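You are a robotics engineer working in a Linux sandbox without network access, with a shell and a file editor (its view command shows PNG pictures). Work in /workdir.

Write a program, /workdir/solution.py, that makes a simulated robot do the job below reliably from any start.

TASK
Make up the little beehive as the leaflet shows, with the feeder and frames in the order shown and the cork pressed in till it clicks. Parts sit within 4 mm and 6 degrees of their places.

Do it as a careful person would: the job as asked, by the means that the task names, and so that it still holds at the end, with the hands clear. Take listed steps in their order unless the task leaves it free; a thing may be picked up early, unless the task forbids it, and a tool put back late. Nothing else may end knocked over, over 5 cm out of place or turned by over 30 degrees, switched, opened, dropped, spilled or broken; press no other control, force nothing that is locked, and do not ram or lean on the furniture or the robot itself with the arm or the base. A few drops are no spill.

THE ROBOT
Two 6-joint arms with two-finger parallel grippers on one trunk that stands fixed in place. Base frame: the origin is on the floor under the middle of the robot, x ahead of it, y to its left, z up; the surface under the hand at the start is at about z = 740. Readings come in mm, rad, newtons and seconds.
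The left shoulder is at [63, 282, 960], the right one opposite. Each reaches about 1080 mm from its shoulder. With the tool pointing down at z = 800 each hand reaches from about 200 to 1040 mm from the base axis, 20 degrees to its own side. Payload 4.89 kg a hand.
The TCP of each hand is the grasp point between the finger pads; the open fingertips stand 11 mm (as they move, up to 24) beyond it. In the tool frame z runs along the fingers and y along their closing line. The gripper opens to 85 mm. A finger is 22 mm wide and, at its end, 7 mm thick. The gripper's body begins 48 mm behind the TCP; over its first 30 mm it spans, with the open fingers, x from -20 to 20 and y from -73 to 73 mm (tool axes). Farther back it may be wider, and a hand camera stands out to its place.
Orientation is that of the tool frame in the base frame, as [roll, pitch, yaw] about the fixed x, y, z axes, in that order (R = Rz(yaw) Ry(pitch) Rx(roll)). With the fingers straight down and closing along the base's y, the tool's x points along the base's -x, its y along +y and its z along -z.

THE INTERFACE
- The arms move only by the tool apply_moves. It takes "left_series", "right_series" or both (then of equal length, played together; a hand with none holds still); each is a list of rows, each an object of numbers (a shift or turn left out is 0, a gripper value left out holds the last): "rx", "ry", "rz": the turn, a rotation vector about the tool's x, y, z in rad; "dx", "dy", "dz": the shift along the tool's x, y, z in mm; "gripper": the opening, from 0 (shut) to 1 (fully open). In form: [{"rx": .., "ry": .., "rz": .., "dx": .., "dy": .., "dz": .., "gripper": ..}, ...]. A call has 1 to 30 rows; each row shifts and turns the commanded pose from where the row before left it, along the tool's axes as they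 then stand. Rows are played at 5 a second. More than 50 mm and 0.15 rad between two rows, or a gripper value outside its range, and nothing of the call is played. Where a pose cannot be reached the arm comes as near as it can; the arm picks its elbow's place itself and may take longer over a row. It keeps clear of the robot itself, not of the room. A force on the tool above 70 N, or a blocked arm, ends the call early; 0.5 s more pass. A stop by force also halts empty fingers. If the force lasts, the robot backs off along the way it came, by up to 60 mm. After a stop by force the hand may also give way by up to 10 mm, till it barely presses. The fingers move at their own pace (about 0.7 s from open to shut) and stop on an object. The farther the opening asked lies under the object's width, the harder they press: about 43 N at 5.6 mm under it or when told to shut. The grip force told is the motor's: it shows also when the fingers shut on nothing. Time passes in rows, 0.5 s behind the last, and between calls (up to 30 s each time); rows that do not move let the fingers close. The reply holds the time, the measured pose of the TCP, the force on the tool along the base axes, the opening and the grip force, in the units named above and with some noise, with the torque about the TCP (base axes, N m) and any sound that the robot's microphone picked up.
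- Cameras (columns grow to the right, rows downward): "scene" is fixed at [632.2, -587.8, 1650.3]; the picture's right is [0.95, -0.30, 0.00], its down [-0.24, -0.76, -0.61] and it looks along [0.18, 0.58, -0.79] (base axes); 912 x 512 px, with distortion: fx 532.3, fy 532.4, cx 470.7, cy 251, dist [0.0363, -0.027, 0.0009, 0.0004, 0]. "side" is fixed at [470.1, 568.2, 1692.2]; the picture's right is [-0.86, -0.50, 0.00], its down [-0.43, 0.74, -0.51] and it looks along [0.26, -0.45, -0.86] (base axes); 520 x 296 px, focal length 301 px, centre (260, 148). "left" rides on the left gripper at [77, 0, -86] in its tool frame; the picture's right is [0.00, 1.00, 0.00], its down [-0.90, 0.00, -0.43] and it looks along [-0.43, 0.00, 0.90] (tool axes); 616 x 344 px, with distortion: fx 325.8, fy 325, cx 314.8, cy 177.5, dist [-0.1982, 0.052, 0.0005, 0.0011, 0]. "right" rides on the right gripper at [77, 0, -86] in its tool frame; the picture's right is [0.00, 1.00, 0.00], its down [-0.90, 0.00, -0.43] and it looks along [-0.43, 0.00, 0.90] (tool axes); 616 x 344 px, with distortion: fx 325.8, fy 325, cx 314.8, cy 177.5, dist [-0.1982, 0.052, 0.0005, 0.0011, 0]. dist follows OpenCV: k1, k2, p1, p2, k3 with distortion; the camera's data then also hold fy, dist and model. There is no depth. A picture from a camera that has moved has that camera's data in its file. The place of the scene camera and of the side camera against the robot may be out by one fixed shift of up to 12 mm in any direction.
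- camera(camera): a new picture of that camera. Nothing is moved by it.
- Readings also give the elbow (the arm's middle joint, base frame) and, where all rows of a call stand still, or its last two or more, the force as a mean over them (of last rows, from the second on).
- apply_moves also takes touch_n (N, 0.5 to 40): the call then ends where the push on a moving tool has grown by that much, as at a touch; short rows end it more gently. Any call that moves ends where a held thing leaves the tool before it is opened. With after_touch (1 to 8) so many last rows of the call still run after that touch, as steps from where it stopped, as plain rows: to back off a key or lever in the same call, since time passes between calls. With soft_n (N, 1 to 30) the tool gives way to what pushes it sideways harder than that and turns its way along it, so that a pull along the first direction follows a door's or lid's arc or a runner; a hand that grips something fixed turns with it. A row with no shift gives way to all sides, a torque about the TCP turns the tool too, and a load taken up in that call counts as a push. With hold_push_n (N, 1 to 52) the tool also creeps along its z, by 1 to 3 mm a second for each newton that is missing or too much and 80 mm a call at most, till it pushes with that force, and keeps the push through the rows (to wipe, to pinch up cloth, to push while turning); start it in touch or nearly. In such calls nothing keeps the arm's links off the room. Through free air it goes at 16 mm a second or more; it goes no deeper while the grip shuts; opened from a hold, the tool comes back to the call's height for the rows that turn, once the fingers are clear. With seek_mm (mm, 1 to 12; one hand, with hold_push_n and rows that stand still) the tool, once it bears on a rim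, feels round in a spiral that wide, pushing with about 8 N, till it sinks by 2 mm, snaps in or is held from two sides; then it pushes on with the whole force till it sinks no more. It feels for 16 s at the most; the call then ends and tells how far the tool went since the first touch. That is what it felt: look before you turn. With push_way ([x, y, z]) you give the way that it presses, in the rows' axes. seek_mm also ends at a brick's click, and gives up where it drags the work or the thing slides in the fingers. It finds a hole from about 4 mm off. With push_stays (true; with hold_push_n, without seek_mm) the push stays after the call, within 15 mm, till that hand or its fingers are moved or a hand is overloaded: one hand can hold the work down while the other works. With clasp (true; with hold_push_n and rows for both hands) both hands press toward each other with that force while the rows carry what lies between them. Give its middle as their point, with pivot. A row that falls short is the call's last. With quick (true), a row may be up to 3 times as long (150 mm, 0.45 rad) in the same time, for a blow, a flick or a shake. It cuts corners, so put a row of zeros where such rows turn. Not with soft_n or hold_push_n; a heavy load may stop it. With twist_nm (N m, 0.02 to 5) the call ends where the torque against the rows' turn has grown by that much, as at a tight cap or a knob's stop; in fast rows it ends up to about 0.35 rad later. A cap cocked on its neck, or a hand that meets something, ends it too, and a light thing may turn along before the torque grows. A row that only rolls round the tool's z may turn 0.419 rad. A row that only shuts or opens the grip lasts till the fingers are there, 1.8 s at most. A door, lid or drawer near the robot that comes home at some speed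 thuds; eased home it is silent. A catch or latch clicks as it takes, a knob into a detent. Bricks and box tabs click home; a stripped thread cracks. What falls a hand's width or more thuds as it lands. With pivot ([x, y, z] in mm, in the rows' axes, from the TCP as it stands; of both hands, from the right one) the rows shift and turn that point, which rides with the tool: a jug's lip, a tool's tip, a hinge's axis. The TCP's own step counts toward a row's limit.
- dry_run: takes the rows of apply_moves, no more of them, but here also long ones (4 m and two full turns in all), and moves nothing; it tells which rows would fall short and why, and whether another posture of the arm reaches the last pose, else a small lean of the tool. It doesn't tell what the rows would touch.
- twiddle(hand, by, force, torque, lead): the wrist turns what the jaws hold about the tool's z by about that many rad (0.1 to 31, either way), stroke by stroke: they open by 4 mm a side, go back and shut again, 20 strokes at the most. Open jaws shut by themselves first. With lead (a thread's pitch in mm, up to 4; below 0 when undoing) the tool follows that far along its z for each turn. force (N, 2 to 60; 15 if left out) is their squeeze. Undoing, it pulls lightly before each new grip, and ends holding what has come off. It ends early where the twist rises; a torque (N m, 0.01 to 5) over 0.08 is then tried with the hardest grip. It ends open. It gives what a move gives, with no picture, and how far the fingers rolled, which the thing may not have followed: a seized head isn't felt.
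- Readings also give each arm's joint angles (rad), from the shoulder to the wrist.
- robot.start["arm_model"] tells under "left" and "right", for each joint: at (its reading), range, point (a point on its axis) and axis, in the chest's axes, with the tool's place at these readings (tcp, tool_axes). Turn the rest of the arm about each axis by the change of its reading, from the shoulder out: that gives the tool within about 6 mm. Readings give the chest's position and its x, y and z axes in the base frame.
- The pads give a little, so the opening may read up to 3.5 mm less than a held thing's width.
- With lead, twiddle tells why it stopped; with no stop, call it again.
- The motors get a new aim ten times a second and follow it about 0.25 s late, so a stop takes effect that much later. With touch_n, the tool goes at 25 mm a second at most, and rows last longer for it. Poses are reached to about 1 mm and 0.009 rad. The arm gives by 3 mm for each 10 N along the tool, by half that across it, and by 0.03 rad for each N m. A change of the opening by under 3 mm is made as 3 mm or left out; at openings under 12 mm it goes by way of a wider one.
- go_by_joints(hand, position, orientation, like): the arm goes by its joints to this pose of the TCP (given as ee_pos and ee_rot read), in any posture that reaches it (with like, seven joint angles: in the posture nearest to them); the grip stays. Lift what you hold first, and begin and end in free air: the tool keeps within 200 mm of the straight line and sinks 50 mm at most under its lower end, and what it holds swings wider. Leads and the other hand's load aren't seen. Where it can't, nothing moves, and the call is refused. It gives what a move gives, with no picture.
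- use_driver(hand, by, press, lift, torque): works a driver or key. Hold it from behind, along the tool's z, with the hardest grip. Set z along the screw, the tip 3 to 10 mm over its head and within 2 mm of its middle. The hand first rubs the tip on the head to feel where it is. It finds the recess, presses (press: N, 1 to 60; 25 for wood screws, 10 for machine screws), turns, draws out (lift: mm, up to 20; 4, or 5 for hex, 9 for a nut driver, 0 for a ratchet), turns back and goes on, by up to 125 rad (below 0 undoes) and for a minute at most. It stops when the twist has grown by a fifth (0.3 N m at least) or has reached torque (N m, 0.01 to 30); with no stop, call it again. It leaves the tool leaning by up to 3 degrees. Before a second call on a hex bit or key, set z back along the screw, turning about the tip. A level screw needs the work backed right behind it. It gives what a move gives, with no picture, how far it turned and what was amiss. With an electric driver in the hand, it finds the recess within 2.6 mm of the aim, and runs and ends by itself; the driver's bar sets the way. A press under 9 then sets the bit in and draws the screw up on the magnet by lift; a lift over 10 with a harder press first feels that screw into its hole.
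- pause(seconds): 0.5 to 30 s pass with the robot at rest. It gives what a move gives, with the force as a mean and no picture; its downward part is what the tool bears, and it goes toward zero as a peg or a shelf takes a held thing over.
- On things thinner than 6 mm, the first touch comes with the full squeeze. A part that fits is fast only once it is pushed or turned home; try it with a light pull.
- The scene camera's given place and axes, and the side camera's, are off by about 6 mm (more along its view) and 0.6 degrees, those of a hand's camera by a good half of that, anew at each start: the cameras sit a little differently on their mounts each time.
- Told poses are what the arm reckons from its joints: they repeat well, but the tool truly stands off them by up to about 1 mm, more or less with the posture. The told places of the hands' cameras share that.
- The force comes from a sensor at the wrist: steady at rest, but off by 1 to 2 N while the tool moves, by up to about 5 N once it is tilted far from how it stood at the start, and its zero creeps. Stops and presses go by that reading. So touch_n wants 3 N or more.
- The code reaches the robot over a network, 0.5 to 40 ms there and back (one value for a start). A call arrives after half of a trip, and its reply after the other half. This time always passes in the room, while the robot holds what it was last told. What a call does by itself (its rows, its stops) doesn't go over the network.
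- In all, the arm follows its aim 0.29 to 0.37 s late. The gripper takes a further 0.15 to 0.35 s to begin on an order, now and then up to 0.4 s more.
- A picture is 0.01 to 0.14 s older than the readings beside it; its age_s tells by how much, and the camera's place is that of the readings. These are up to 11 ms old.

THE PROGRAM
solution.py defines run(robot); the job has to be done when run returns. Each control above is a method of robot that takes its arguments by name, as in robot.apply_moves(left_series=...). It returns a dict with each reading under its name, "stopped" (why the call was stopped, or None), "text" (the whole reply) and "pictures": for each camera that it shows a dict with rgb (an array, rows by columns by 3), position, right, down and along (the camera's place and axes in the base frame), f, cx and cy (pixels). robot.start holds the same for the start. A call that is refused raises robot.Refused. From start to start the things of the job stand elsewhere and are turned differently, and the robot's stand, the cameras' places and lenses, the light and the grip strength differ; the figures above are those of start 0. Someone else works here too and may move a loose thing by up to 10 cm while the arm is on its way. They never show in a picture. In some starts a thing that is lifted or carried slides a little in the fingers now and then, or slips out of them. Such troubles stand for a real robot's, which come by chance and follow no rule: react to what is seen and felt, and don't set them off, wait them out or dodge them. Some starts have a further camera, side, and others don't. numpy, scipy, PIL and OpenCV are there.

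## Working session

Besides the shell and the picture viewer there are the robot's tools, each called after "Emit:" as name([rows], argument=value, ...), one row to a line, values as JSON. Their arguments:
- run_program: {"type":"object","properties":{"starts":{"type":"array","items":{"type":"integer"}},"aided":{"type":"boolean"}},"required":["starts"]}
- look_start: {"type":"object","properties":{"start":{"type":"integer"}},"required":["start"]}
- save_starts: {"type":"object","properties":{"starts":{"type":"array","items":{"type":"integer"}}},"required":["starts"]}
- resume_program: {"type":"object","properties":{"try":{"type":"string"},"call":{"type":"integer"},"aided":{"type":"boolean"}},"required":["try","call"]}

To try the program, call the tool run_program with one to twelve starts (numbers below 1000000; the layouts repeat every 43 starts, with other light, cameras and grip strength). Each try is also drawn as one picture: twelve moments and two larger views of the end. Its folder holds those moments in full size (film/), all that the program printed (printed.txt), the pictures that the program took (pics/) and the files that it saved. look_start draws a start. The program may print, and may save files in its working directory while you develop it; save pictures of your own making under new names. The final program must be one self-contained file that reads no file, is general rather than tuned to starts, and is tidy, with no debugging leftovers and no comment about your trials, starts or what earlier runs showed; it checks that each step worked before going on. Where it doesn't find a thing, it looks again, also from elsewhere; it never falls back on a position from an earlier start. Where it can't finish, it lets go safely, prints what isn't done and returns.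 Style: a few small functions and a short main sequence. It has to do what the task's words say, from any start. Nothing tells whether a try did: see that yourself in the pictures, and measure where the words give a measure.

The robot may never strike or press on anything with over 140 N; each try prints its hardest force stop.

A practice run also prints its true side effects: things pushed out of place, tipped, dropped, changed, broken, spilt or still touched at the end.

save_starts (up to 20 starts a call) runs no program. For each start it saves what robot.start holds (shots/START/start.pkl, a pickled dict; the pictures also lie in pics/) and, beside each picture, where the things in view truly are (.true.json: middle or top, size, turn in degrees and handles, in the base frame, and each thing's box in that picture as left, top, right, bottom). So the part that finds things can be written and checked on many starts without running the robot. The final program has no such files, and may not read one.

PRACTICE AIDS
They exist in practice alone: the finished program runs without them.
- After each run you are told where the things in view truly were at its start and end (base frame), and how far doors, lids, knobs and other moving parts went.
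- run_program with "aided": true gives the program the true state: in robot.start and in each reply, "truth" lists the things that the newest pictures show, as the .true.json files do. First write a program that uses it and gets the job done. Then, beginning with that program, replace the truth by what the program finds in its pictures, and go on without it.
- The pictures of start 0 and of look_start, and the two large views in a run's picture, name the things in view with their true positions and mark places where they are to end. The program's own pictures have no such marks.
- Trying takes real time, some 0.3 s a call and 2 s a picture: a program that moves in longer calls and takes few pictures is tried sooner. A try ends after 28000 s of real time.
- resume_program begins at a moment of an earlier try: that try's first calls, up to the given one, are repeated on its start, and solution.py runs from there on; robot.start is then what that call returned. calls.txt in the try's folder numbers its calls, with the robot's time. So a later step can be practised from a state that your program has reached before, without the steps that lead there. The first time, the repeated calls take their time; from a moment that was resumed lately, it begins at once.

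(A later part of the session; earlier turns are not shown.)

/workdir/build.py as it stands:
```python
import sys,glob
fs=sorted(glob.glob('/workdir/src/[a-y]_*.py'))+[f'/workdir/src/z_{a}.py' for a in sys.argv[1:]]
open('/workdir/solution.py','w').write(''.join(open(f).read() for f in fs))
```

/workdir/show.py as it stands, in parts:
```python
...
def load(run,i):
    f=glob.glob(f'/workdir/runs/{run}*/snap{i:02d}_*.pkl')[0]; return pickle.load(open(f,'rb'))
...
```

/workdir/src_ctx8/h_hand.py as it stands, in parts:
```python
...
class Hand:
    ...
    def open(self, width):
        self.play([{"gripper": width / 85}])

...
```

```bash
cd /workdir && grep -B14 -A22 " down.* 15\.2" runs/027*/log.txt | sed 's/^runs.027_start//' | cut -c1-170 | grep -v "refind hive"
```

```text
145/log.txt-[49 89s 145r] surveyed [('hive', 'err[-0.9 -1.2 -0. ] y-0.1 t0.0/0'), ('holder', 'err[-1.2 -0.4  0.5] y0.4 t0.0/0')] [array([-0.4,  3.4,  1.3,  0.3,  0.2, -0.
145/log.txt-[49 89s 147r] PICK entrance bar left final  cost 2.3 lean 0 hold [ 40.    0.   26.9 180.    0.    0. ] lift [ 0.  0. 24.]
145/log.txt-[53 102s 162r]  refind entrance bar [12] 0.88 moved 0.9 err[-1.3 -1.5 -0. ] y-0.1 t0.0/0
145/log.txt-[55 107s 169r]  refind entrance bar [13] 0.86 moved 0.7 err[-1.2 -2.3 -0. ] y-0.2 t0.0/0
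145/log.txt-[62 117s 184r]  load [14] 0.76 d [-0.3 -1.  -0.   0.  -0.  -0.2] err[-1.4 -2.4 -0.1] y0.0 t0.0/0 w 13.9
145/log.txt-[64 121s 189r]  site [679.  -8. 772.] up [-0. -0.  1.]
145/log.txt-[67 126s 198r]  post True [ 632. -217. 1106.]
145/log.txt-[69 126s 199r]  load [15, 16] 0.83 d [ 0.2  0.2 -0.   0.  -0.  -0.2] err[-1.1 -1.8  0.6] y-0.1 t0.4/1 w 13.9
145/log.txt-[69 126s 200r]  align [-0.  -0.7 -0. ] err[-1.1 -1.8 -0. ] y-0.1 t0.0/0
145/log.txt-[72 130s 207r]  load [17, 18] 0.82 d [-0.1 -0.1 -0.  -0.  -0.   0.1] err[-0.7 -2.  -0.3] y0.4 t0.3/0 w 13.9
145/log.txt-[72 130s 207r]  align [ 0.  -0.4 -0. ] err[-1.  -1.6 -0. ] y-0.2 t0.0/0
145/log.txt-[76 136s 219r]   stop left row 5 : touch  [677.3, 31.5, 806.6] [-0.4, -0.8, 0.3] 13.9
145/log.txt:[76 136s 219r]  down [ 0.3 -0.3 15.2  0.2 -0.4 -0.1]
145/log.txt-[78 136s 221r]  load [19, 20] 0.82 d [ 0.1 -0.2  0.  -0.  -0.  -0.2] err[-1.  -2.2  0.2] y-0.1 t0.4/1 w 13.9
145/log.txt-[78 136s 221r]  align [-0.  -0.4 -0. ] err[-1.2 -1.5 -0. ] y-0.1 t0.0/0
145/log.txt-[81 138s 228r]  load [21, 22] 0.81 d [-0.1  0.5 -0.   0.  -0.   0.2] err[-0.6 -2.4  0.3] y-0.3 t0.4/0 w 13.9
145/log.txt-[81 138s 228r]  align [-0.  -0.3 -0. ] err[-0.9 -1.6 -0. ] y-0.1 t0.0/0
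145/log.txt-[85 144s 240r]   stop left row 5 : touch  [676.9, 32.4, 806.6] [-0.7, -1.5, 0.5] 13.9
145/log.txt-[85 144s 240r]  down [ 0.1 -0.4 15.3 -0.3 -0.2 -0.2]
145/log.txt-[87 144s 241r]  load [23, 24] 0.82 d [-0.1 -0.4  0.  -0.   0.  -0.2] err[-1.2 -2.6  0.3] y-0.1 t0.4/0 w 13.9
145/log.txt-[87 144s 242r]  align [-0.1 -0.6 -0. ] err[-1.  -1.8 -0. ] y-0.1 t0.0/0
145/log.txt-[90 148s 247r]  load [25, 26] 0.82 d [ 0.   0.1  0.  -0.  -0.   0.2] err[-1.  -1.7  0.2] y-0.2 t0.3/0 w 13.9
145/log.txt-[90 148s 247r]  align [ 0.1 -0.5 -0. ] err[-1.  -1.6 -0. ] y-0.1 t0.0/0
145/log.txt-[94 155s 261r]   stop left row 13 : touch  [677.4, 30.5, 791.0] [-0.5, -0.6, 0.1] 13.9
145/log.txt-[94 155s 261r]  down [ 0.2 -0.5 -0.1  0.1  0.2 -0.1]
145/log.txt-[96 155s 263r]  load [27, 28] 0.84 d [-0.1 -0.2  0.   0.  -0.  -0. ] err[-0.9 -2.7 -0.1] y-0.2 t0.2/0 w 13.9
145/log.txt-[96 155s 263r]  align [ 0.  -0.6 -0. ] err[-0.9 -1.9 -0. ] y-0.1 t0.0/0
145/log.txt-[106 173s 288r]  align [-0.1  0.1 -0. ] err[-1.2 -0.7 -0. ] y-0.1 t0.0/0
145/log.txt-[106 173s 288r] VERIFY entrance bar True 0.84 [-0.7 -0.4  0.   0.  -0.  -0. ] err[-1.1 -1.5 -0. ] y-0.1 t0.0/0
```

Emit:
run_program(starts=[160,162,163,168,169,171], aided=true)

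```text
start 160: the program ran to its end; ended at 922 s after 482 calls; force stops 0; side effects: none; picture: runs/030_start160/film.png
truly, at the start (base frame, mm): hive floor middle [618.0, -75.0, 766.0], turned -94.0 degrees; entrance bar middle [778.0, -108.0, 748.0], turned -100.0 degrees; hive body middle [557.0, 214.0, 797.0], turned -87.0 degrees; frame feeder middle [900.0, 149.0, 787.0], turned 175.0 degrees; honey frame middle [765.0, 254.0, 800.0], turned -96.0 degrees; brood frame middle [770.0, 297.0, 800.0], turned -96.0 degrees; brood frame middle [751.0, 123.0, 800.0], turned -96.0 degrees; honey frame middle [761.0, 210.0, 800.0], turned -96.0 degrees; crown board middle [568.0, -419.0, 751.0], turned -83.0 degrees; hive roof middle [801.0, -372.0, 782.0], turned -85.0 degrees; cork stopper middle [879.0, -25.0, 753.0], turned -116.0 degrees; frame holder middle [761.0, 210.0, 793.0], turned -96.0 degrees
truly, at the end (base frame, mm): hive floor middle [619.0, -75.0, 766.0], turned -94.0 degrees; entrance bar middle [559.0, -72.0, 772.0], turned -94.0 degrees; hive body middle [636.0, -76.0, 837.0], turned -94.0 degrees; frame feeder middle [642.0, -1.0, 844.0], turned -94.0 degrees; honey frame middle [639.0, -39.0, 843.0], turned -94.0 degrees; brood frame middle [634.0, -114.0, 843.0], turned -94.0 degrees; brood frame middle [636.0, -77.0, 843.0], turned -94.0 degrees; honey frame middle [631.0, -152.0, 843.0], turned -94.0 degrees; crown board middle [636.0, -77.0, 906.0], turned 86.0 degrees; hive roof middle [636.0, -77.0, 929.0], turned 86.0 degrees; cork stopper middle [636.0, -77.0, 919.0], turned -95.0 degrees
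GOOD worst bar 1.8 mm, turn 0
built 10 views 109 stucks 0 []

start 162: the program ran to its end; ended at 1470 s after 788 calls; force stops 0; side effects: none; picture: runs/030_start162/film.png
truly, at the start (base frame, mm): hive floor middle [558.0, 14.0, 766.0], turned -95.0 degrees; entrance bar middle [721.0, 1.0, 748.0], turned -78.0 degrees; hive body middle [524.0, 326.0, 797.0], turned -99.0 degrees; frame feeder middle [849.0, 231.0, 787.0], turned -179.0 degrees; honey frame middle [722.0, 336.0, 800.0], turned -90.0 degrees; brood frame middle [722.0, 380.0, 800.0], turned -90.0 degrees; brood frame middle [722.0, 204.0, 800.0], turned -90.0 degrees; honey frame middle [722.0, 292.0, 800.0], turned -90.0 degrees; crown board middle [523.0, -329.0, 751.0], turned -81.0 degrees; hive roof middle [755.0, -327.0, 782.0], turned -83.0 degrees; cork stopper middle [832.0, -65.0, 753.0], turned -111.0 degrees; frame holder middle [722.0, 292.0, 793.0], turned -90.0 degrees; hive leaflet middle [993.0, 7.0, 873.0], turned -89.0 degrees
truly, at the end (base frame, mm): hive floor middle [501.0, 43.0, 766.0], turned -94.0 degrees; entrance bar middle [442.0, 48.0, 772.0], turned -94.0 degrees; hive body middle [518.0, 42.0, 837.0], turned -94.0 degrees; frame feeder middle [524.0, 118.0, 844.0], turned 86.0 degrees; honey frame middle [520.0, 80.0, 843.0], turned -94.0 degrees; brood frame middle [514.0, 5.0, 843.0], turned -94.0 degrees; brood frame middle [518.0, 42.0, 843.0], turned -95.0 degrees; honey frame middle [511.0, -33.0, 843.0], turned 86.0 degrees; crown board middle [519.0, 42.0, 906.0], turned -95.0 degrees; hive roof middle [517.0, 43.0, 929.0], turned 86.0 degrees; cork stopper middle [519.0, 42.0, 919.0], turned 32.0 degrees
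GOOD worst honey 1.7 mm, turn 1
built 10 views 181 stucks 3 ['was stopped on its way', 'was stopped on its way', 'was stopped on its way']

start 163: the program ran to its end; ended at 846 s after 449 calls; force stops 0; side effects: none; picture: runs/030_start163/film.png
truly, at the start (base frame, mm): hive floor middle [638.0, -172.0, 766.0], turned 2.0 degrees; entrance bar middle [929.0, -107.0, 748.0], turned 122.0 degrees; hive body middle [628.0, 103.0, 797.0], turned -94.0 degrees; frame feeder middle [843.0, 141.0, 801.0], turned -99.0 degrees; honey frame middle [856.0, 228.0, 800.0], turned -99.0 degrees; brood frame middle [863.0, 272.0, 800.0], turned -99.0 degrees; brood frame middle [836.0, 98.0, 800.0], turned -99.0 degrees; honey frame middle [850.0, 185.0, 800.0], turned -99.0 degrees; crown board middle [614.0, -487.0, 751.0], turned -95.0 degrees; hive roof middle [821.0, -474.0, 782.0], turned -90.0 degrees; cork stopper middle [823.0, -107.0, 753.0], turned -33.0 degrees; frame holder middle [850.0, 185.0, 793.0], turned -99.0 degrees
truly, at the end (base frame, mm): hive floor middle [637.0, -172.0, 766.0], turned 2.0 degrees; entrance bar middle [639.0, -232.0, 772.0], turned -178.0 degrees; hive body middle [636.0, -154.0, 837.0], turned -178.0 degrees; frame feeder middle [560.0, -157.0, 844.0], turned 2.0 degrees; honey frame middle [598.0, -155.0, 843.0], turned 2.0 degrees; brood frame middle [673.0, -153.0, 843.0], turned 2.0 degrees; brood frame middle [635.0, -154.0, 843.0], turned -178.0 degrees; honey frame middle [711.0, -152.0, 843.0], turned -178.0 degrees; crown board middle [637.0, -155.0, 906.0], turned -178.0 degrees; hive roof middle [634.0, -155.0, 929.0], turned -178.0 degrees; cork stopper middle [637.0, -155.0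, 919.0], turned -35.0 degrees
GOOD worst roof 2.4 mm, turn 0
built 10 views 106 stucks 0 []

start 168: the program ran to its end; ended at 924 s after 518 calls; force stops 0; side effects: none; picture: runs/030_start168/film.png
truly, at the start (base frame, mm): hive floor middle [623.0, 25.0, 766.0], turned -11.0 degrees; entrance bar middle [811.0, 48.0, 748.0], turned -91.0 degrees; hive body middle [582.0, 315.0, 797.0], turned 86.0 degrees; frame feeder middle [772.0, 261.0, 801.0], turned -91.0 degrees; honey frame middle [774.0, 349.0, 800.0], turned -91.0 degrees; brood frame middle [776.0, 393.0, 800.0], turned -91.0 degrees; brood frame middle [771.0, 217.0, 800.0], turned -91.0 degrees; honey frame middle [773.0, 305.0, 800.0], turned -91.0 degrees; crown board middle [571.0, -362.0, 751.0], turned -80.0 degrees; hive roof middle [804.0, -351.0, 782.0], turned -83.0 degrees; cork stopper middle [823.0, -130.0, 753.0], turned -36.0 degrees; frame holder middle [773.0, 305.0, 793.0], turned -91.0 degrees
truly, at the end (base frame, mm): hive floor middle [623.0, 25.0, 766.0], turned -11.0 degrees; entrance bar middle [611.0, -34.0, 772.0], turned -11.0 degrees; hive body middle [627.0, 41.0, 837.0], turned -11.0 degrees; frame feeder middle [551.0, 55.0, 844.0], turned -11.0 degrees; honey frame middle [589.0, 49.0, 843.0], turned 169.0 degrees; brood frame middle [663.0, 35.0, 843.0], turned 169.0 degrees; brood frame middle [626.0, 41.0, 843.0], turned 169.0 degrees; honey frame middle [701.0, 27.0, 843.0], turned 169.0 degrees; crown board middle [626.0, 41.0, 906.0], turned 169.0 degrees; hive roof middle [627.0, 41.0, 929.0], turned 169.0 degrees; cork stopper middle [626.0, 41.0, 919.0], turned 161.0 degrees
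GOOD worst bar 1.5 mm, turn 0
built 10 views 121 stucks 1 ['nce bar had been moved']

start 169: the program ran to its end; ended at 923 s after 480 calls; force stops 0; side effects: none; picture: runs/030_start169/film.png
truly, at the start (base frame, mm): hive floor middle [683.0, 13.0, 766.0], turned 163.0 degrees; entrance bar middle [886.0, 7.0, 748.0], turned -93.0 degrees; hive body middle [612.0, 332.0, 797.0], turned -84.0 degrees; frame feeder middle [840.0, 271.0, 801.0], turned -81.0 degrees; honey frame middle [827.0, 357.0, 800.0], turned -81.0 degrees; brood frame middle [820.0, 401.0, 800.0], turned -81.0 degrees; brood frame middle [847.0, 227.0, 800.0], turned -81.0 degrees; honey frame middle [834.0, 314.0, 800.0], turned -81.0 degrees; crown board middle [626.0, -320.0, 751.0], turned -94.0 degrees; hive roof middle [861.0, -331.0, 782.0], turned -85.0 degrees; cork stopper middle [923.0, -131.0, 753.0], turned 66.0 degrees; frame holder middle [834.0, 314.0, 793.0], turned -81.0 degrees
truly, at the end (base frame, mm): hive floor middle [683.0, 13.0, 766.0], turned 163.0 degrees; entrance bar middle [700.0, 70.0, 772.0], turned 163.0 degrees; hive body middle [678.0, -4.0, 837.0], turned 163.0 degrees; frame feeder middle [750.0, -27.0, 844.0], turned 163.0 degrees; honey frame middle [714.0, -15.0, 843.0], turned -18.0 degrees; brood frame middle [642.0, 7.0, 843.0], turned 163.0 degrees; brood frame middle [678.0, -3.0, 843.0], turned 163.0 degrees; honey frame middle [606.0, 19.0, 843.0], turned -17.0 degrees; crown board middle [679.0, -4.0, 906.0], turned 163.0 degrees; hive roof middle [679.0, -3.0, 929.0], turned 162.0 degrees; cork stopper middle [679.0, -4.0, 919.0], turned 50.0 degrees
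GOOD worst feeder 1.9 mm, turn 1
built 10 views 109 stucks 0 []

start 171: the program ran to its end; ended at 842 s after 454 calls; force stops 0; side effects: none; picture: runs/030_start171/film.png
truly, at the start (base frame, mm): hive floor middle [677.0, 26.0, 766.0], turned -82.0 degrees; entrance bar middle [882.0, 3.0, 748.0], turned -93.0 degrees; hive body middle [644.0, 337.0, 797.0], turned -87.0 degrees; frame feeder middle [887.0, 276.0, 801.0], turned -88.0 degrees; honey frame middle [884.0, 364.0, 800.0], turned -88.0 degrees; brood frame middle [882.0, 408.0, 800.0], turned -88.0 degrees; brood frame middle [889.0, 232.0, 800.0], turned -88.0 degrees; honey frame middle [886.0, 320.0, 800.0], turned -88.0 degrees; crown board middle [631.0, -336.0, 751.0], turned 87.0 degrees; hive roof middle [864.0, -266.0, 782.0], turned -87.0 degrees; cork stopper middle [717.0, -165.0, 753.0], turned 171.0 degrees; frame holder middle [886.0, 320.0, 793.0], turned -88.0 degrees
truly, at the end (base frame, mm): hive floor middle [677.0, 26.0, 766.0], turned -82.0 degrees; entrance bar middle [618.0, 19.0, 772.0], turned 98.0 degrees; hive body middle [694.0, 29.0, 837.0], turned -82.0 degrees; frame feeder middle [683.0, 105.0, 844.0], turned -82.0 degrees; honey frame middle [688.0, 67.0, 843.0], turned -82.0 degrees; brood frame middle [694.0, 29.0, 843.0], turned -82.0 degrees; brood frame middle [699.0, -8.0, 843.0], turned -82.0 degrees; honey frame middle [704.0, -46.0, 843.0], turned -82.0 degrees; crown board middle [694.0, 29.0, 906.0], turned -82.0 degrees; hive roof middle [693.0, 31.0, 929.0], turned 98.0 degrees; cork stopper middle [694.0, 29.0, 919.0], turned -124.0 degrees
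GOOD worst roof 2.7 mm, turn 0
built 10 views 106 stucks 0 []
```

```bash
cd /workdir; grep -E "PICK|STUCK|VERIFY|HUNT|hunted|DRY|left the tool| down|HEARD|spot hive|refind hive.*moved [0-9][0-9]" runs/030_start162/log.txt | cut -c1-190; python - <<'E'
import pickle
D=pickle.load(open('/workdir/runs/030_start162/views.pkl','rb')); last=None
for d in D:
    for t in d['truth']:
        if t['name']=='hive floor' and t['centre']!=last: last=t['centre']; print(d['n'],d['call'],d['hand'],d['tool'][:3,3].round(),last,t['yaw'])
E
```

```text
[32 40s 69r]  spot hive 0.76 err[ 1.4 -2.   0. ] y-0.1 t0.0/0
[50 92s 179r] PICK entrance bar left final  cost 2.0 lean 0 hold [ 40.    0.   26.9 180.    0.    0. ] lift [ 0.  0. 24.]
[65 122s 230r]   stop left row 10 : the held thing left the tool; the commanded pose is now the measured one  [576.0, 52.5, 844.1] [-0.5, 0.7, -0.1] 0.0
[65 122s 230r] STUCK the arm was stopped on its way score 0.73 in ['seat', 'hover', 'carry', 'travel']
[95 156s 296r]  spot hive 0.75 err[0.5 0.2 0. ] y-0.5 t0.0/0
[95 156s 296r] HUNT entrance bar [578.  13. 825.] views from 23
[132 228s 427r]  hunted entrance bar [633.  24. 748.] err[ 0.4  0.  -0. ] y-0.5 t0.0/0
[134 235s 437r] PICK entrance bar left final  cost 2.1 lean 0 hold [-40.    0.   26.9   0.  180.    0. ] lift [ 0.  0. 24.]
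[161 277s 516r]  down [-0.1  0.  -0.   0.1 -0.3 -0. ]
[171 294s 545r] VERIFY entrance bar True 0.87 [-0.7 -0.1 -0.  -0.   0.   0.1] err[0.4 0.2 0. ] y-0.4 t0.0/0
[171 294s 547r] PICK body left final  cost 0.3 lean 0 hold [ -0.   75.  107.4   0.  180.    0. ] lift [ 0.  0. 24.]
[198 341s 646r]  down [-0.1  0.   0.3 -0.2 -0.1 -0.1]
[210 364s 680r] VERIFY body True 0.77 [ 0.7  0.8 -0.  -0.  -0.   0. ] err[0.8 0.4 0.5] y-0.5 t0.0/0
[210 364s 681r] PICK feeder left final  cost 2.4 lean 0 hold [   0.    14.    13.2 -127.3 -127.3   -0. ] lift [ 0.  0. 24.]
[237 411s 775r]  down [-0.5 -0.7  2.2 -0.3 -0.1  0.2]
[249 431s 806r] VERIFY feeder True 0.78 [-0.5 -0.9  0.   0.  -0.   0.6] err[ 0.4 -0.7  0.5] y0.1 t0.0/0
[249 431s 807r] PICK brood frame left final  cost 1.1 lean 0 hold [   0.    14.    13.2 -127.3 -127.3   -0. ] lift [  0.   0. 112.]
[276 478s 909r]  down [-0.3 -0.6  0.9 -0.5 -0.1 -0.2]
[286 497s 936r] VERIFY brood frame True 0.76 [-0.4 -0.6  0.  -0.   0.  -0.2] err[0.3 0.1 0.5] y0.2 t0.1/0
[286 497s 936r] PICK brood frame left final  cost 2.6 lean 0 hold [   0.    14.    13.2 -127.3 -127.3   -0. ] lift [  0.   0. 112.]
[310 542s 1033r]  down [-0.   0.   1.   0.5  0.   0.3]
[320 561s 1063r] VERIFY brood frame True 0.82 [-0.3  0.   0.   0.  -0.   1.5] err[ 0.8 -1.   0.5] y1.0 t0.1/0
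[320 561s 1064r] PICK honey frame left final  cost 2.9 lean 0 hold [   0.    14.    13.2 -127.3 -127.3   -0. ] lift [  0.   0. 112.]
[347 611s 1159r]  down [-0.3  0.1  0.3  0.3  0.3  0. ]
[357 630s 1189r] VERIFY honey frame True 0.81 [-0.2 -0.1  0.  -0.  -0.   0.3] err[1.  0.3 0.5] y-0.4 t0.1/0
[357 630s 1190r] PICK honey frame left final  cost 2.2 lean 0 hold [   0.    14.    13.2 -127.3 -127.3   -0. ] lift [  0.   0. 112.]
[385 682s 1301r]  down [ 0.5 -0.1  2.9 -0.1  0.   0.2]
[397 703s 1339r] VERIFY honey frame True 0.83 [0.2 0.1 0.  0.  0.  0.2] err[ 0.9 -0.1  0.6] y-0.5 t0.1/0
[399 710s 1351r] PICK crown board right final  cost 0.7 lean 0 hold [ -0.    0.   29.9   0.  180.    0. ] lift [ 0.  0. 24.]
[425 755s 1453r]  down [-0.1 -0.   0.2  0.2  0.  -0.1]
[442 788s 1509r] VERIFY crown board True 0.87 [-0.5 -1.1 -0.  -0.  -0.  -0.2] err[ 0.2 -0.5  0.6] y0.5 t0.1/0
[442 788s 1513r] PICK cork right final  cost 1.1 lean 0 hold [ -0.   -0.   37.9 -90.  155.9   0. ] lift [ 0.  0. 24.]
[457 821s 1573r]   stop right row 6 : the held thing left the tool; the commanded pose is now the measured one  [716.0, -26.7, 802.8] [-0.1, -1.8, -0.8] 0.0
[457 821s 1573r] STUCK the arm was stopped on its way score 0.72 in ['seat', 'hover', 'carry', 'travel']
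[488 858s 1640r] HUNT cork [716. -26. 778.] views from 120
[528 949s 1793r]  hunted cork [792. -51. 753.] err[ 1.  -0.1  0.3] y31.9 t0.0/0
[528 949s 1797r] PICK cork right final  cost 1.1 lean 0 hold [  -0.    -0.    37.9 -127.3  127.3    0. ] lift [ 0.  0. 24.]
[543 983s 1853r]   stop right row 16 : the held thing left the tool; the commanded pose is now the measured one HEARD thud [655.0, -4.8, 970.2] [-0.6, -1.2, -0.7] 0.0
[543 983s 1853r] STUCK the arm was stopped on its way score 0.74 in ['seat', 'hover', 'carry', 'travel']
[573 1018s 1911r] HUNT cork [655.  -4. 946.] views from 140
[611 1104s 2075r]  hunted cork [682.   2. 756.] err[ 0.7  0.  -0.2] y-34.3 t90.0/90
[613 1114s 2090r] PICK cork left aside rough cost 10.3 lean 30 hold [-16.8  -0.   23.  155.9   0.   90. ] lift [ 0.  0. 24.]
[642 1179s 2247r]  down [-0.6 -0.   0.6 -0.4  0.4 -0.1]
[665 1230s 2336r] PICK cork left final  cost 1.0 lean 0 hold [ -0.    0.   37.9   0.  180.    0. ] lift [ 0.  0. 24.]
[687 1270s 2413r]  down [0.1 0.3 1.3 0.1 0.2 0.3]
[694 1282s 2432r]    left  HEARD snap [519.7, 41.9, 956.2] [-3.3, 3.3, 19.4] 0.0
[702 1294s 2456r] VERIFY cork True 0.65 [ 0.3  0.  -0.   0.   0.  -0.1] err[ 0.4 -0.6  0.4] y-66.6 t0.1/0
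[704 1303s 2474r] PICK roof right final  cost 0.4 lean 0 hold [ -0.    0.   91.3   0.  180.    0. ] lift [ 0.  0. 24.]
[733 1360s 2610r]  down [ 0.8 -0.1  0.1 -0.1 -0.  -0.4]
[750 1393s 2661r] VERIFY roof False 0.8 [ 2.1  1.7 -0.   0.   0.  -0.7] err[ 0.5 -0.1  0. ] y-0.2 t0.1/0
[752 1403s 2676r] PICK roof left final  cost 0.4 lean 0 hold [ -0.    0.   91.3   0.  180.    0. ] lift [ 0.  0. 48.]
[773 1438s 2746r]  down [-0.9 -0.4 -0.2  0.1  0.3  0.2]
[786 1460s 2779r] VERIFY roof True 0.8 [-0.4 -0.4  0.   0.   0.   0.1] err[ 0.5 -0.3  0. ] y-0.3 t0.1/0
0 9 left [ 570.  380. 1161.] [558.0, 14.0, 766.0] -95.0
13 56 left [713.  40. 801.] [501.0, 43.0, 766.0] -94.0
```

```bash
cd /workdir && for s in 163 171; do awk '/PICK roof/{f=1} f' runs/030_start$s/log.txt | cut -c1-150; done
```

```text
[401 748s 1417r] PICK roof right final  cost 0.4 lean 0 hold [ -0.    0.   91.3   0.  180.    0. ] lift [ 0.  0. 24.]
[405 758s 1434r]  refind roof [96] 0.79 moved 0.5 err[-0.3 -0.2  0. ] y-0.2 t0.0/0
[407 765s 1442r]  refind roof [97] 0.81 moved 0.4 err[-0.2  0.2  0. ] y-0.2 t0.0/0
[414 775s 1460r]  load [98] 0.92 d [-0.   0.3 -0.   0.   0.   0.3] err[0.1 0.3 0.2] y-0.5 t0.1/0 w 17.9
[418 783s 1479r]  site [ 637. -154.  929.] up [-0.  0.  1.]
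[421 789s 1491r]  post True [ 526.   31. 1227.]
[423 789s 1493r]  load [99, 100] 0.73 d [ 1.1  0.3  2.6  0.3  0.2 -0.1] err[0.4 0.9 0.1] y-0.4 t0.5/1 w 17.9
[423 789s 1495r]  refind hive [99, 100] 0.68 moved 0.7 err[1.7 0.6 0. ] y-0.1 t0.0/0
[423 789s 1495r]  align [ 1.2 -0.1  0. ] err[2.8 0.5 0. ] y0.0 t0.0/0
[426 793s 1506r]  load [101, 102] 0.89 d [ 0.3  0.  -0.  -0.  -0.  -0.1] err[0.9 0.7 0.3] y-0.4 t0.1/0 w 17.9
[426 793s 1508r]  refind hive [101, 102] 0.7 moved 3.0 err[-0.1  1.   0. ] y-0.1 t0.0/0
[426 793s 1508r]  align [0.2 0.3 0. ] err[0.1 1.3 0. ] y-0.0 t0.0/0
[429 804s 1533r]   stop right row 26 : touch  [636.5, -154.6, 981.6] [0.2, 0.4, -0.8] 17.9
[429 804s 1533r]  down [-0.1 -0.1  0.2  0.   0.  -0.1]
[447 837s 1593r]  refind hive [103, 104, 105] 0.64 moved 1.2 err[1.2 0.9 0.1] y-0.1 t0.0/0
[447 837s 1594r]  align [0.1 0.1 0. ] err[1.3 1.  0.1] y-0.2 t0.0/0
[447 837s 1594r] VERIFY roof True 0.85 [-1.6 -0.   0.   0.  -0.   0. ] err[0.5 0.8 0.1] y-0.4 t0.0/0
[447 837s 1595r] ADDED roof [ -3.4   0.2 147.   -0.   -0.   -0.2]
[449 846s 1608r] END
[403 739s 1440r] PICK roof right final  cost 0.6 lean 0 hold [ -0.    0.   91.3   0.  180.    0. ] lift [ 0.  0. 24.]
[407 749s 1457r]  refind roof [94] 0.73 moved 0.5 err[-0.6 -0.1 -0. ] y0.4 t0.0/0
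[409 755s 1466r]  refind roof [95] 0.74 moved 1.2 err[-0.8  1.1  0. ] y0.4 t0.0/0
[416 765s 1481r]  load [96] 0.83 d [ 0.1  0.6 -0.   0.   0.  -0.1] err[-0.5  1.  -0.2] y0.5 t0.2/0 w 18.0
[420 775s 1509r]  site [694.  29. 928.] up [-0.  0.  1.]
[423 780s 1518r]  post True [ 515.  172. 1226.]
[425 780s 1520r]  load [97, 98] 0.72 d [ 1.2 -0.6  2.7 -0.9 -0.7  0.1] err[ 1.4 -0.9 -3. ] y-0.2 t1.1/0 w 18.0
[425 780s 1522r]  refind hive [97, 98] 0.66 moved 0.4 err[ 0.8  0.5 -0. ] y-0.4 t0.0/0
[425 780s 1522r]  align [ 0.5 -0.2 -0. ] err[ 1.3  0.2 -0. ] y-0.4 t0.0/0
[428 784s 1532r]  load [99, 100] 0.82 d [ 0.2 -0.1  0.  -0.   0.   0.1] err[ 1.2 -0.4 -2.5] y-0.6 t0.2/1 w 18.0
[428 784s 1534r]  refind hive [99, 100] 0.71 moved 0.7 err[ 0.9  0.7 -0. ] y-0.4 t0.0/0
[428 784s 1534r]  align [ 0.5 -0.2 -0. ] err[ 1.4  0.5 -0. ] y-0.4 t0.0/0
[432 796s 1569r]   stop right row 29 : touch  [693.9, 28.5, 978.4] [-0.2, 0.8, -3.9] 18.0
[432 796s 1569r]  down [-0.3  1.  -2.9  0.6 -0.  -0.2]
[434 796s 1571r]  load [101, 102] 0.83 d [ 0.4 -0.3  0.  -0.  -0.  -0. ] err[ 1.3  0.4 -3. ] y-0.6 t0.7/0 w 18.0
[434 796s 1573r]  refind hive [101, 102] 0.67 moved 0.9 err[ 0.4  0.3 -0. ] y0.1 t0.0/0
[434 796s 1573r]  align [ 0.5 -0.2 -0. ] err[ 0.9  0.1 -0. ] y0.1 t0.0/0
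[452 832s 1638r]  refind hive [103, 104, 105] 0.66 moved 0.6 err[ 0.6  0.6 -0. ] y0.1 t0.0/0
[452 832s 1639r]  align [-0.1  0.1  0. ] err[ 0.5  0.7 -0. ] y0.0 t0.0/0
[452 832s 1639r] VERIFY roof True 0.78 [-1.1 -0.   0.  -0.  -0.  -0.4] err[ 0.1  0.1 -0. ] y-0.4 t0.0/0
[452 832s 1640r] ADDED roof [ -2.2  -0.6 147.    0.   -0.   -0.5]
[454 842s 1655r] END
```

```bash
cd /workdir && grep -h -B40 "left the tool" runs/028_start158/log.txt | grep -E "PICK|left the" | cut -c1-170; python build.py debug drop
```

```text
[52 102s 177r] PICK entrance bar right final  cost 2.0 lean 0 hold [-40.    0.   26.9   0.  180.    0. ] lift [ 0.  0. 24.]
[93 173s 296r] PICK body left final  cost 0.4 lean 0 hold [ -0.   75.  107.4   0.  180.    0. ] lift [ 0.  0. 24.]
[108 198s 336r]   stop left row 10 : the held thing left the tool; the commanded pose is now the measured one HEARD thud [559.2, 166.7, 982.4] [0.3, 0.9, 0.0] 0.0
```

Emit:
run_program(starts=[131,133], aided=true)

```text
start 131: the program ran to its end; ended at 783 s after 448 calls; force stops 0; side effects: none; picture: runs/031_start131/film.png
truly, at the start (base frame, mm): hive floor middle [647.0, -87.0, 766.0], turned -177.0 degrees; entrance bar middle [801.0, -69.0, 748.0], turned -89.0 degrees; hive body middle [597.0, 274.0, 797.0], turned 95.0 degrees; frame feeder middle [878.0, 29.0, 794.0], turned -170.0 degrees; honey frame middle [797.0, 268.0, 800.0], turned -93.0 degrees; brood frame middle [799.0, 312.0, 800.0], turned -93.0 degrees; brood frame middle [790.0, 136.0, 800.0], turned -93.0 degrees; honey frame middle [795.0, 224.0, 800.0], turned -93.0 degrees; crown board middle [586.0, -368.0, 751.0], turned -93.0 degrees; hive roof middle [799.0, -357.0, 782.0], turned -86.0 degrees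; cork stopper middle [856.0, -121.0, 753.0], turned 160.0 degrees; frame holder middle [795.0, 224.0, 793.0], turned -93.0 degrees
truly, at the end (base frame, mm): hive floor middle [647.0, -87.0, 766.0], turned -177.0 degrees; entrance bar middle [551.0, 437.0, 842.0], turned -166.0 degrees; hive body middle [597.0, 274.0, 797.0], turned 95.0 degrees; frame feeder middle [878.0, 29.0, 794.0], turned -170.0 degrees; honey frame middle [797.0, 268.0, 800.0], turned -93.0 degrees; brood frame middle [799.0, 312.0, 800.0], turned -93.0 degrees; brood frame middle [790.0, 136.0, 800.0], turned -93.0 degrees; honey frame middle [795.0, 224.0, 800.0], turned -93.0 degrees; crown board middle [586.0, -368.0, 751.0], turned -93.0 degrees; hive roof middle [799.0, -357.0, 782.0], turned -86.0 degrees; cork stopper middle [856.0, -121.0, 753.0], turned 160.0 degrees
Not done: entrance bar, body, feeder, brood frame, brood frame, honey frame, honey frame, crown board, cork, roof (row 14 steps farther than a row can; nothing moved).
BAD worst bar 479.7 mm, turn 89
built 0 views 113 stucks 5 ['was stopped on its way', 'nce bar had been moved', ' not where it had been', 'nce bar had been moved', 'nce bar had been moved']

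start 133: the program ran to its end; ended at 1355 s after 789 calls; force stops 0; side effects: none; picture: runs/031_start133/film.png
truly, at the start (base frame, mm): hive floor middle [715.0, -69.0, 766.0], turned 5.0 degrees; entrance bar middle [892.0, -58.0, 748.0], turned -83.0 degrees; hive body middle [662.0, 214.0, 797.0], turned 94.0 degrees; frame feeder middle [889.0, 186.0, 801.0], turned -80.0 degrees; honey frame middle [874.0, 273.0, 800.0], turned -80.0 degrees; brood frame middle [867.0, 316.0, 800.0], turned -80.0 degrees; brood frame middle [897.0, 143.0, 800.0], turned -80.0 degrees; honey frame middle [882.0, 230.0, 800.0], turned -80.0 degrees; crown board middle [674.0, -405.0, 751.0], turned -97.0 degrees; hive roof middle [901.0, -394.0, 782.0], turned -87.0 degrees; cork stopper middle [976.0, -82.0, 753.0], turned 127.0 degrees; frame holder middle [882.0, 230.0, 793.0], turned -80.0 degrees
truly, at the end (base frame, mm): hive floor middle [715.0, -70.0, 766.0], turned 6.0 degrees; entrance bar middle [721.0, -130.0, 772.0], turned 6.0 degrees; hive body middle [714.0, -54.0, 837.0], turned 6.0 degrees; frame feeder middle [709.0, -65.0, 775.0], turned -81.0 degrees; honey frame middle [875.0, 273.0, 800.0], turned -80.0 degrees; brood frame middle [643.0, 331.0, 788.0], turned -150.0 degrees; brood frame middle [727.0, 202.0, 750.0], turned 171.0 degrees; honey frame middle [882.0, 230.0, 800.0], turned -80.0 degrees; crown board middle [674.0, -405.0, 751.0], turned -97.0 degrees; hive roof middle [901.0, -394.0, 782.0], turned -87.0 degrees; cork stopper middle [976.0, -82.0, 753.0], turned 127.0 degrees
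gave up feeder
Not done: brood frame, brood frame, honey frame, honey frame, crown board, cork, roof (row 16 steps farther than a row can; nothing moved).
BAD worst roof 415.8 mm, turn 87
built 2 views 192 stucks 11 ['was stopped on its way', 'was stopped on its way', 'was stopped on its way', 'way to take the feeder', 'way to take the feeder']
```

```bash
cd /workdir; grep -vE "align|post " runs/031_start131/log.txt | tail -n +14 | cut -c1-185
```

```text
[32 42s 98r]  spot cork 0.83 err[1.1 0.3 0.3] y19.3 t0.0/0
[50 96s 199r] surveyed [('hive', 'err[ 0.1 -0.8 -0. ] y0.4 t0.0/0'), ('holder', 'err[ 0.  -0.3  0.5] y0.2 t0.0/0')] [array([-0.5, -1.1, -5. ,  0.3, -0.4, -0.1]), array([ 1.3,  0.6, -3.6
[52 107s 220r] PICK entrance bar right final  cost 2.1 lean 0 hold [-40.    0.   26.9   0.  180.    0. ] lift [ 0.  0. 24.]
[56 114s 230r]  refind entrance bar [12] 0.88 moved 1.3 err[ 0.1  0.9 -0. ] y-0.4 t0.0/0
[58 119s 241r]  refind entrance bar [13] 0.86 moved 0.1 err[ 0.  1. -0.] y-0.3 t0.0/0
[65 129s 261r]  load [14] 0.82 d [ 0.3  0.3  0.   0.  -0.  -0.2] err[-0.2  0.7  0.4] y-0.2 t0.1/0 w 14.0
[66 134s 273r] INJECT entrance bar 18 22 [657. -33. 825.]
[68 136s 276r] STUCK the arm was stopped on its way score 0.82 in ['seat', 'hover', 'carry', 'travel']
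[70 141s 285r] SURVEY
[96 166s 335r]  spot entrance bar 0.14 err[-38.3  -4.7  66.2] y-23.7 t0.3/90
[96 166s 335r] HUNT entrance bar [656. -33. 837.] views from 23
[132 239s 472r]  inspect entrance bar [29, 30, 31] 0.8 err[0.2 0.2 0.9] y0.3 t90.0/90 up [0. 1. 0.]
[132 239s 472r]  hunted entrance bar [677. -21. 772.] err[0.2 0.2 0.9] y0.3 t90.0/90
[132 239s 472r] surveyed [('hive', 'err[ 0.  -0.9 -0. ] y0.5 t0.0/0'), ('holder', 'err[ 0.1 -0.3  0.5] y0.2 t0.0/0')] [array([-0.5, -1.1, -5. ,  0.3, -0.4, -0.1]), array([ 1.3,  0.6, -3
[134 249s 490r] PICK entrance bar left aside rough cost 14.9 lean 0 hold [  40.    19.4    7.7   -0.   127.3 -127.3] lift [ 0.  0. 48.]
[138 257s 506r]  refind entrance bar [32] 0.68 moved 0.7 err[0.8 0.6 0.9] y0.3 t90.0/90
[140 261s 514r]  refind entrance bar [33] 0.6 moved 0.5 err[0.3 0.6 0.9] y0.3 t90.0/90
[147 272s 533r]  load [34] 0.71 d [-0.1 -0.6  0.  -0.  -0.   0.2] err[-0.   0.9  1.3] y0.1 t90.0/90 w 15.5
[153 289s 577r]  site [553. 439. 842.] up [-1.  0.  0.]
[158 297s 594r]  load [35, 36] 0.81 d [ 0.  -0.7  0.2  0.9 -0.  -0. ] err[ 1.9  1.7 -0.1] y76.9 t89.9/90 w 15.5
[163 310s 624r]   stop left row 11 : touch  [546.9, 456.8, 802.4] [-0.3, -1.2, -1.7] 15.5
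[163 310s 624r]  down [-0.4 -0.6 -0.1 -0.2  0.2 -0. ]
[178 342s 673r]  inspect entrance bar [37, 38, 39] 0.74 err[ 1.4 -0.5 -0. ] y-67.1 t90.0/90 up [-1.  0. -0.]
[178 342s 674r] PICK entrance bar left aside  cost 4.6 lean 90 hold [-40.    0.   26.9   0.  180.    0. ] lift [ 0.  0. 24.]
[184 354s 691r]  refind entrance bar [40] 0.58 moved 15.2 err[16.2  2.9 -0. ] y52.0 t90.0/90
[184 354s 691r] STUCK the entrance bar had been moved score 0.58 in ['do_step', 'advance', 'carry_out', 'approach']
[186 359s 698r] SURVEY
[213 387s 750r]  spot entrance bar 0.78 err[ 0.9 -0.4 -0. ] y69.1 t90.0/90
[213 387s 750r] HUNT entrance bar [567. 440. 842.] views from 49
[246 452s 855r]  inspect entrance bar [55, 56, 57] 0.72 err[ 0.5 -0.5 -0. ] y-4.4 t90.0/90 up [-1.  0.  0.]
[246 452s 855r]  hunted entrance bar [552. 436. 842.] err[ 0.5 -0.5 -0. ] y-4.4 t90.0/90
[246 452s 855r] surveyed [('hive', 'err[ 0.1 -0.8 -0. ] y0.4 t0.0/0'), ('holder', 'err[ 0.  -0.1  0.5] y0.1 t0.0/0')] [array([-0.5, -1.1, -5. ,  0.3, -0.4, -0.1]), array([ 1.3,  0.6, -3
[246 452s 857r] PICK entrance bar left aside  cost 6.0 lean 82 hold [-42.8   0.   28.2   0.  172.    0. ] lift [ 0.  0. 24.]
[250 461s 870r]  refind entrance bar [58] 0.68 moved 2.4 err[ 0.8  1.9 -0. ] y-72.2 t90.0/90
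[252 467s 880r] STUCK the entrance bar was not where it had been score 0 in ['advance', 'carry_out', 'approach', 'refind']
[256 477s 893r] SURVEY
[282 503s 938r]  spot entrance bar 0.64 err[ 1.7  0.6 -0. ] y83.7 t90.0/90
[282 503s 938r] HUNT entrance bar [552. 439. 842.] views from 68
[313 565s 1048r]  inspect entrance bar [74, 75, 76] 0.71 err[ 0.9 -0.4  0. ] y78.4 t90.0/90 up [-1. -0. -0.]
[313 565s 1048r]  hunted entrance bar [552. 437. 842.] err[ 0.9 -0.4  0. ] y78.4 t90.0/90
[313 565s 1048r] surveyed [('hive', 'err[ 0.2 -1.1 -0. ] y0.4 t0.0/0'), ('holder', 'err[ 0.1 -0.4  0.5] y0.2 t0.0/0')] [array([-0.5, -1.1, -5. ,  0.3, -0.4, -0.1]), array([ 1.3,  0.6, -
[313 565s 1050r] PICK entrance bar left aside  cost 5.0 lean 74 hold [-45.6   0.   29.    0.  164.    0. ] lift [ 0.  0. 24.]
[317 575s 1066r]  refind entrance bar [77] 0.55 moved 17.8 err[16.8  7.5 -0. ] y6.6 t90.0/90
[317 575s 1066r] STUCK the entrance bar had been moved score 0.55 in ['do_step', 'advance', 'carry_out', 'approach']
[319 579s 1075r] SURVEY
[345 605s 1122r]  spot entrance bar 0.56 err[ 2.7 -1.2  0.5] y-0.0 t90.2/90
[345 605s 1122r] HUNT entrance bar [568. 445. 842.] views from 86
[376 668s 1223r]  inspect entrance bar [92, 93, 94] 0.73 err[ 1.4 -0.7 -0. ] y51.0 t90.0/90 up [-1.  0.  0.]
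[376 668s 1223r]  hunted entrance bar [552. 436. 842.] err[ 1.4 -0.7 -0. ] y51.0 t90.0/90
[376 668s 1223r] surveyed [('hive', 'err[-0.1 -1.1 -0. ] y0.4 t0.0/0'), ('holder', 'err[ 0.1 -0.3  0.5] y0.2 t0.0/0')] [array([-0.5, -1.1, -5. ,  0.3, -0.4, -0.1]), array([ 1.3,  0.6, -
[376 668s 1225r] PICK entrance bar left aside  cost 5.3 lean 90 hold [-62.    0.   26.9   0.  180.    0. ] lift [ 0.  0. 24.]
[382 679s 1240r]  refind entrance bar [95] 0.57 moved 15.4 err[16.4  2.8  0. ] y-16.1 t90.0/90
[382 679s 1240r] STUCK the entrance bar had been moved score 0.57 in ['do_step', 'advance', 'carry_out', 'approach']
[384 684s 1247r] SURVEY
[410 711s 1297r]  spot entrance bar 0.79 err[ 1.  -0.2 -0. ] y85.1 t90.0/90
[410 711s 1297r] HUNT entrance bar [567. 440. 842.] views from 104
[443 776s 1404r]  inspect entrance bar [110, 111, 112] 0.72 err[ 0.4 -0.5 -0. ] y-51.9 t90.0/90 up [-1. -0. -0.]
[443 776s 1404r]  hunted entrance bar [551. 436. 842.] err[ 0.4 -0.5 -0. ] y-51.9 t90.0/90
[443 776s 1404r] surveyed [('hive', 'err[ 0.1 -0.7 -0. ] y0.4 t0.0/0'), ('holder', 'err[ 0.1 -0.   0.5] y0.2 t0.0/0')] [array([-0.5, -1.1, -5. ,  0.3, -0.4, -0.1]), array([ 1.3,  0.6, -
[443 776s 1406r] PICK entrance bar left aside  cost 6.1 lean 98 hold [ -37.2    0.    28.2   -0.  -172.    -0. ] lift [ 0.  0. 24.]
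[447 783s 1417r] END
```

```bash
cd /workdir && grep -E "PICK|STUCK|VERIFY|INJECT|hunted|DRY|left the tool| down|HEARD|GAVE|site" runs/031_start133/log.txt | cut -c1-185; tail -5 runs/031_start133/log.txt | cut -c1-200
```

```text
[52 105s 210r] PICK entrance bar right final  cost 2.3 lean 0 hold [-40.    0.   26.9   0.  180.    0. ] lift [ 0.  0. 24.]
[66 130s 252r] INJECT entrance bar 5 22 [872. -66. 825.]
[68 132s 254r] STUCK the arm was stopped on its way score 0.8 in ['seat', 'hover', 'carry', 'travel']
[132 237s 442r]  hunted entrance bar [883. -64. 748.] err[-0.6  0.1 -0. ] y0.2 t0.0/0
[132 237s 443r] PICK entrance bar right final  cost 2.5 lean 8 hold [  37.2    0.    28.2 -179.6   -0.   -12.6] lift [ 0.  0. 24.]
[149 270s 508r]  site [ 721. -128.  772.] up [0. 0. 1.]
[161 286s 551r]  down [-0.3  0.4 -0.1 -0.3  0.1 -0.2]
[171 305s 585r] VERIFY entrance bar True 0.87 [-0.7  0.7  0.   0.  -0.  -0.2] err[ 0.3 -0.  -0. ] y0.2 t0.0/0
[173 314s 598r] PICK body left final  cost 0.4 lean 0 hold [ -0.   75.  107.4   0.  180.    0. ] lift [ 0.  0. 24.]
[187 342s 660r] INJECT body 19 25 [705.  -8. 932.]
[189 343s 662r] STUCK the arm was stopped on its way score 0.78 in ['seat', 'hover', 'carry', 'travel']
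[254 460s 869r]  hunted body [645.  36. 819.] err[ 0.1 -0.1  0.1] y-0.3 t16.2/16
[256 467s 879r] PICK body left aside  cost 4.2 lean 16 hold [ -0.   75.  107.4 180.    0.    0. ] lift [ 0.  0. 24.]
[273 498s 935r]  site [668. 187. 798.] up [0. 0. 1.]
[283 516s 974r]  down [-0.3  0.1 -0.3 -0.3  0.2  0.1]
[298 544s 1021r] PICK body right final  cost 0.5 lean 0 hold [ -0.   75.  107.4   0.  180.    0. ] lift [ 0.  0. 24.]
[313 574s 1076r]  site [713. -53. 837.] up [ 0. -0.  1.]
[325 592s 1120r]  down [ 0.6 -0.4 -0.4 -0.5  0.  -0. ]
[335 608s 1142r] VERIFY body False 0.78 [-0.8  7.4  6.   4.3 -0.2  0.4] err[-0.4  0.2  0.2] y-0.3 t4.3/4
[335 608s 1143r] PICK body right final  cost 0.5 lean 4 hold [ -0.   75.  107.4   0.  180.    0. ] lift [ 0.  0. 32.]
[350 635s 1185r]  site [714. -53. 837.] up [ 0. -0.  1.]
[360 648s 1220r]  down [ 0.9 -0.6  0.5 -0.3 -0.2  0.3]
[370 665s 1247r] VERIFY body True 0.77 [-0.4 -0.7  0.   0.  -0.   0.6] err[-0.7  0.3  0.5] y0.1 t0.0/0
[372 672s 1258r] PICK feeder left final  cost 3.4 lean 0 hold [   0.    14.    13.2 -127.3 -127.3   -0. ] lift [  0.   0. 112.]
[386 701s 1316r]    left  HEARD thud [665.3, -49.3, 1027.8] [0.9, -0.1, 0.4] 30.0
[386 701s 1316r] INJECT feeder 19 24 [666. -35. 967.]
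[388 703s 1318r] STUCK the arm was stopped on its way score 0.74 in ['seat', 'hover', 'carry', 'travel']
[453 817s 1516r]  hunted feeder [709. -64. 774.] err[-0.   0.8 -1.5] y-0.1 t90.0/89
[453 817s 1521r] STUCK there was no way to take the feeder score 0.67 in ['do_step', 'do_step', 'advance', 'choose_job']
[481 853s 1588r] STUCK there was no way to take the feeder score 0.8 in ['do_step', 'do_step', 'advance', 'choose_job']
[509 889s 1660r] STUCK there was no way to take the feeder score 0.81 in ['do_step', 'do_step', 'advance', 'choose_job']
[537 926s 1729r] STUCK there was no way to take the feeder score 0.8 in ['do_step', 'do_step', 'advance', 'choose_job']
[565 963s 1796r] STUCK there was no way to take the feeder score 0.8 in ['do_step', 'do_step', 'advance', 'choose_job']
[593 1000s 1859r] STUCK there was no way to take the feeder score 0.8 in ['do_step', 'do_step', 'advance', 'choose_job']
[593 1000s 1859r] GAVE UP feeder ABORT
[596 1012s 1876r] PICK brood frame left final  cost 1.5 lean 0 hold [   0.    14.    13.2 -127.3 -127.3   -0. ] lift [  0.   0. 112.]
[610 1039s 1926r] INJECT brood frame 8 26 [807. 172. 923.]
[612 1041s 1929r] STUCK the arm was stopped on its way score 0.72 in ['seat', 'hover', 'carry', 'travel']
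[676 1146s 2121r]  hunted brood frame [706. 110. 750.] err[ 0.1 -0.  -0.4] y-0.5 t89.3/90
[678 1153s 2132r] PICK brood frame left final  cost 1.6 lean 10 hold [  0.   17.5  14.8 122.  122.  -10.7] lift [  0.   0. 112.]
[692 1182s 2189r] INJECT brood frame 16 25 [778.  15. 973.]
[694 1183s 2192r] STUCK the arm was stopped on its way score 0.67 in ['seat', 'hover', 'carry', 'travel']
[755 1285s 2367r]  hunted brood frame [760. 169. 766.] err[0.4 0.6 1.6] y1.5 t71.6/70
[755 1285s 2369r] PICK brood frame left aside rough cost 5.0 lean 1 hold [ 16.9  73.   -5.  -69.3 -69.3  69.3] lift [-72.  72.  18.]
[769 1321s 2431r]  site [644. 331. 788.] up [0. 0. 1.]
[779 1337s 2469r]  down [ 0.5  0.1  0.8 -0.1  0.2  0.2]
[772 1328s 2446r]  post True [ 569.  121. 1126.]
[774 1328s 2449r]  load [190, 191] 0.82 d [ 0.1  0.2  0.  -0.1  0.  -0.4] err[ 1.1  0.1 -0.3] y0.8 t0.2/0 w 10.8
[779 1337s 2469r]   stop left row 11 : touch  [621.6, 403.0, 831.5] [-0.1, 0.6, 1.9] 10.8
[779 1337s 2469r]  down [ 0.5  0.1  0.8 -0.1  0.2  0.2]
[788 1355s 2497r] END
```

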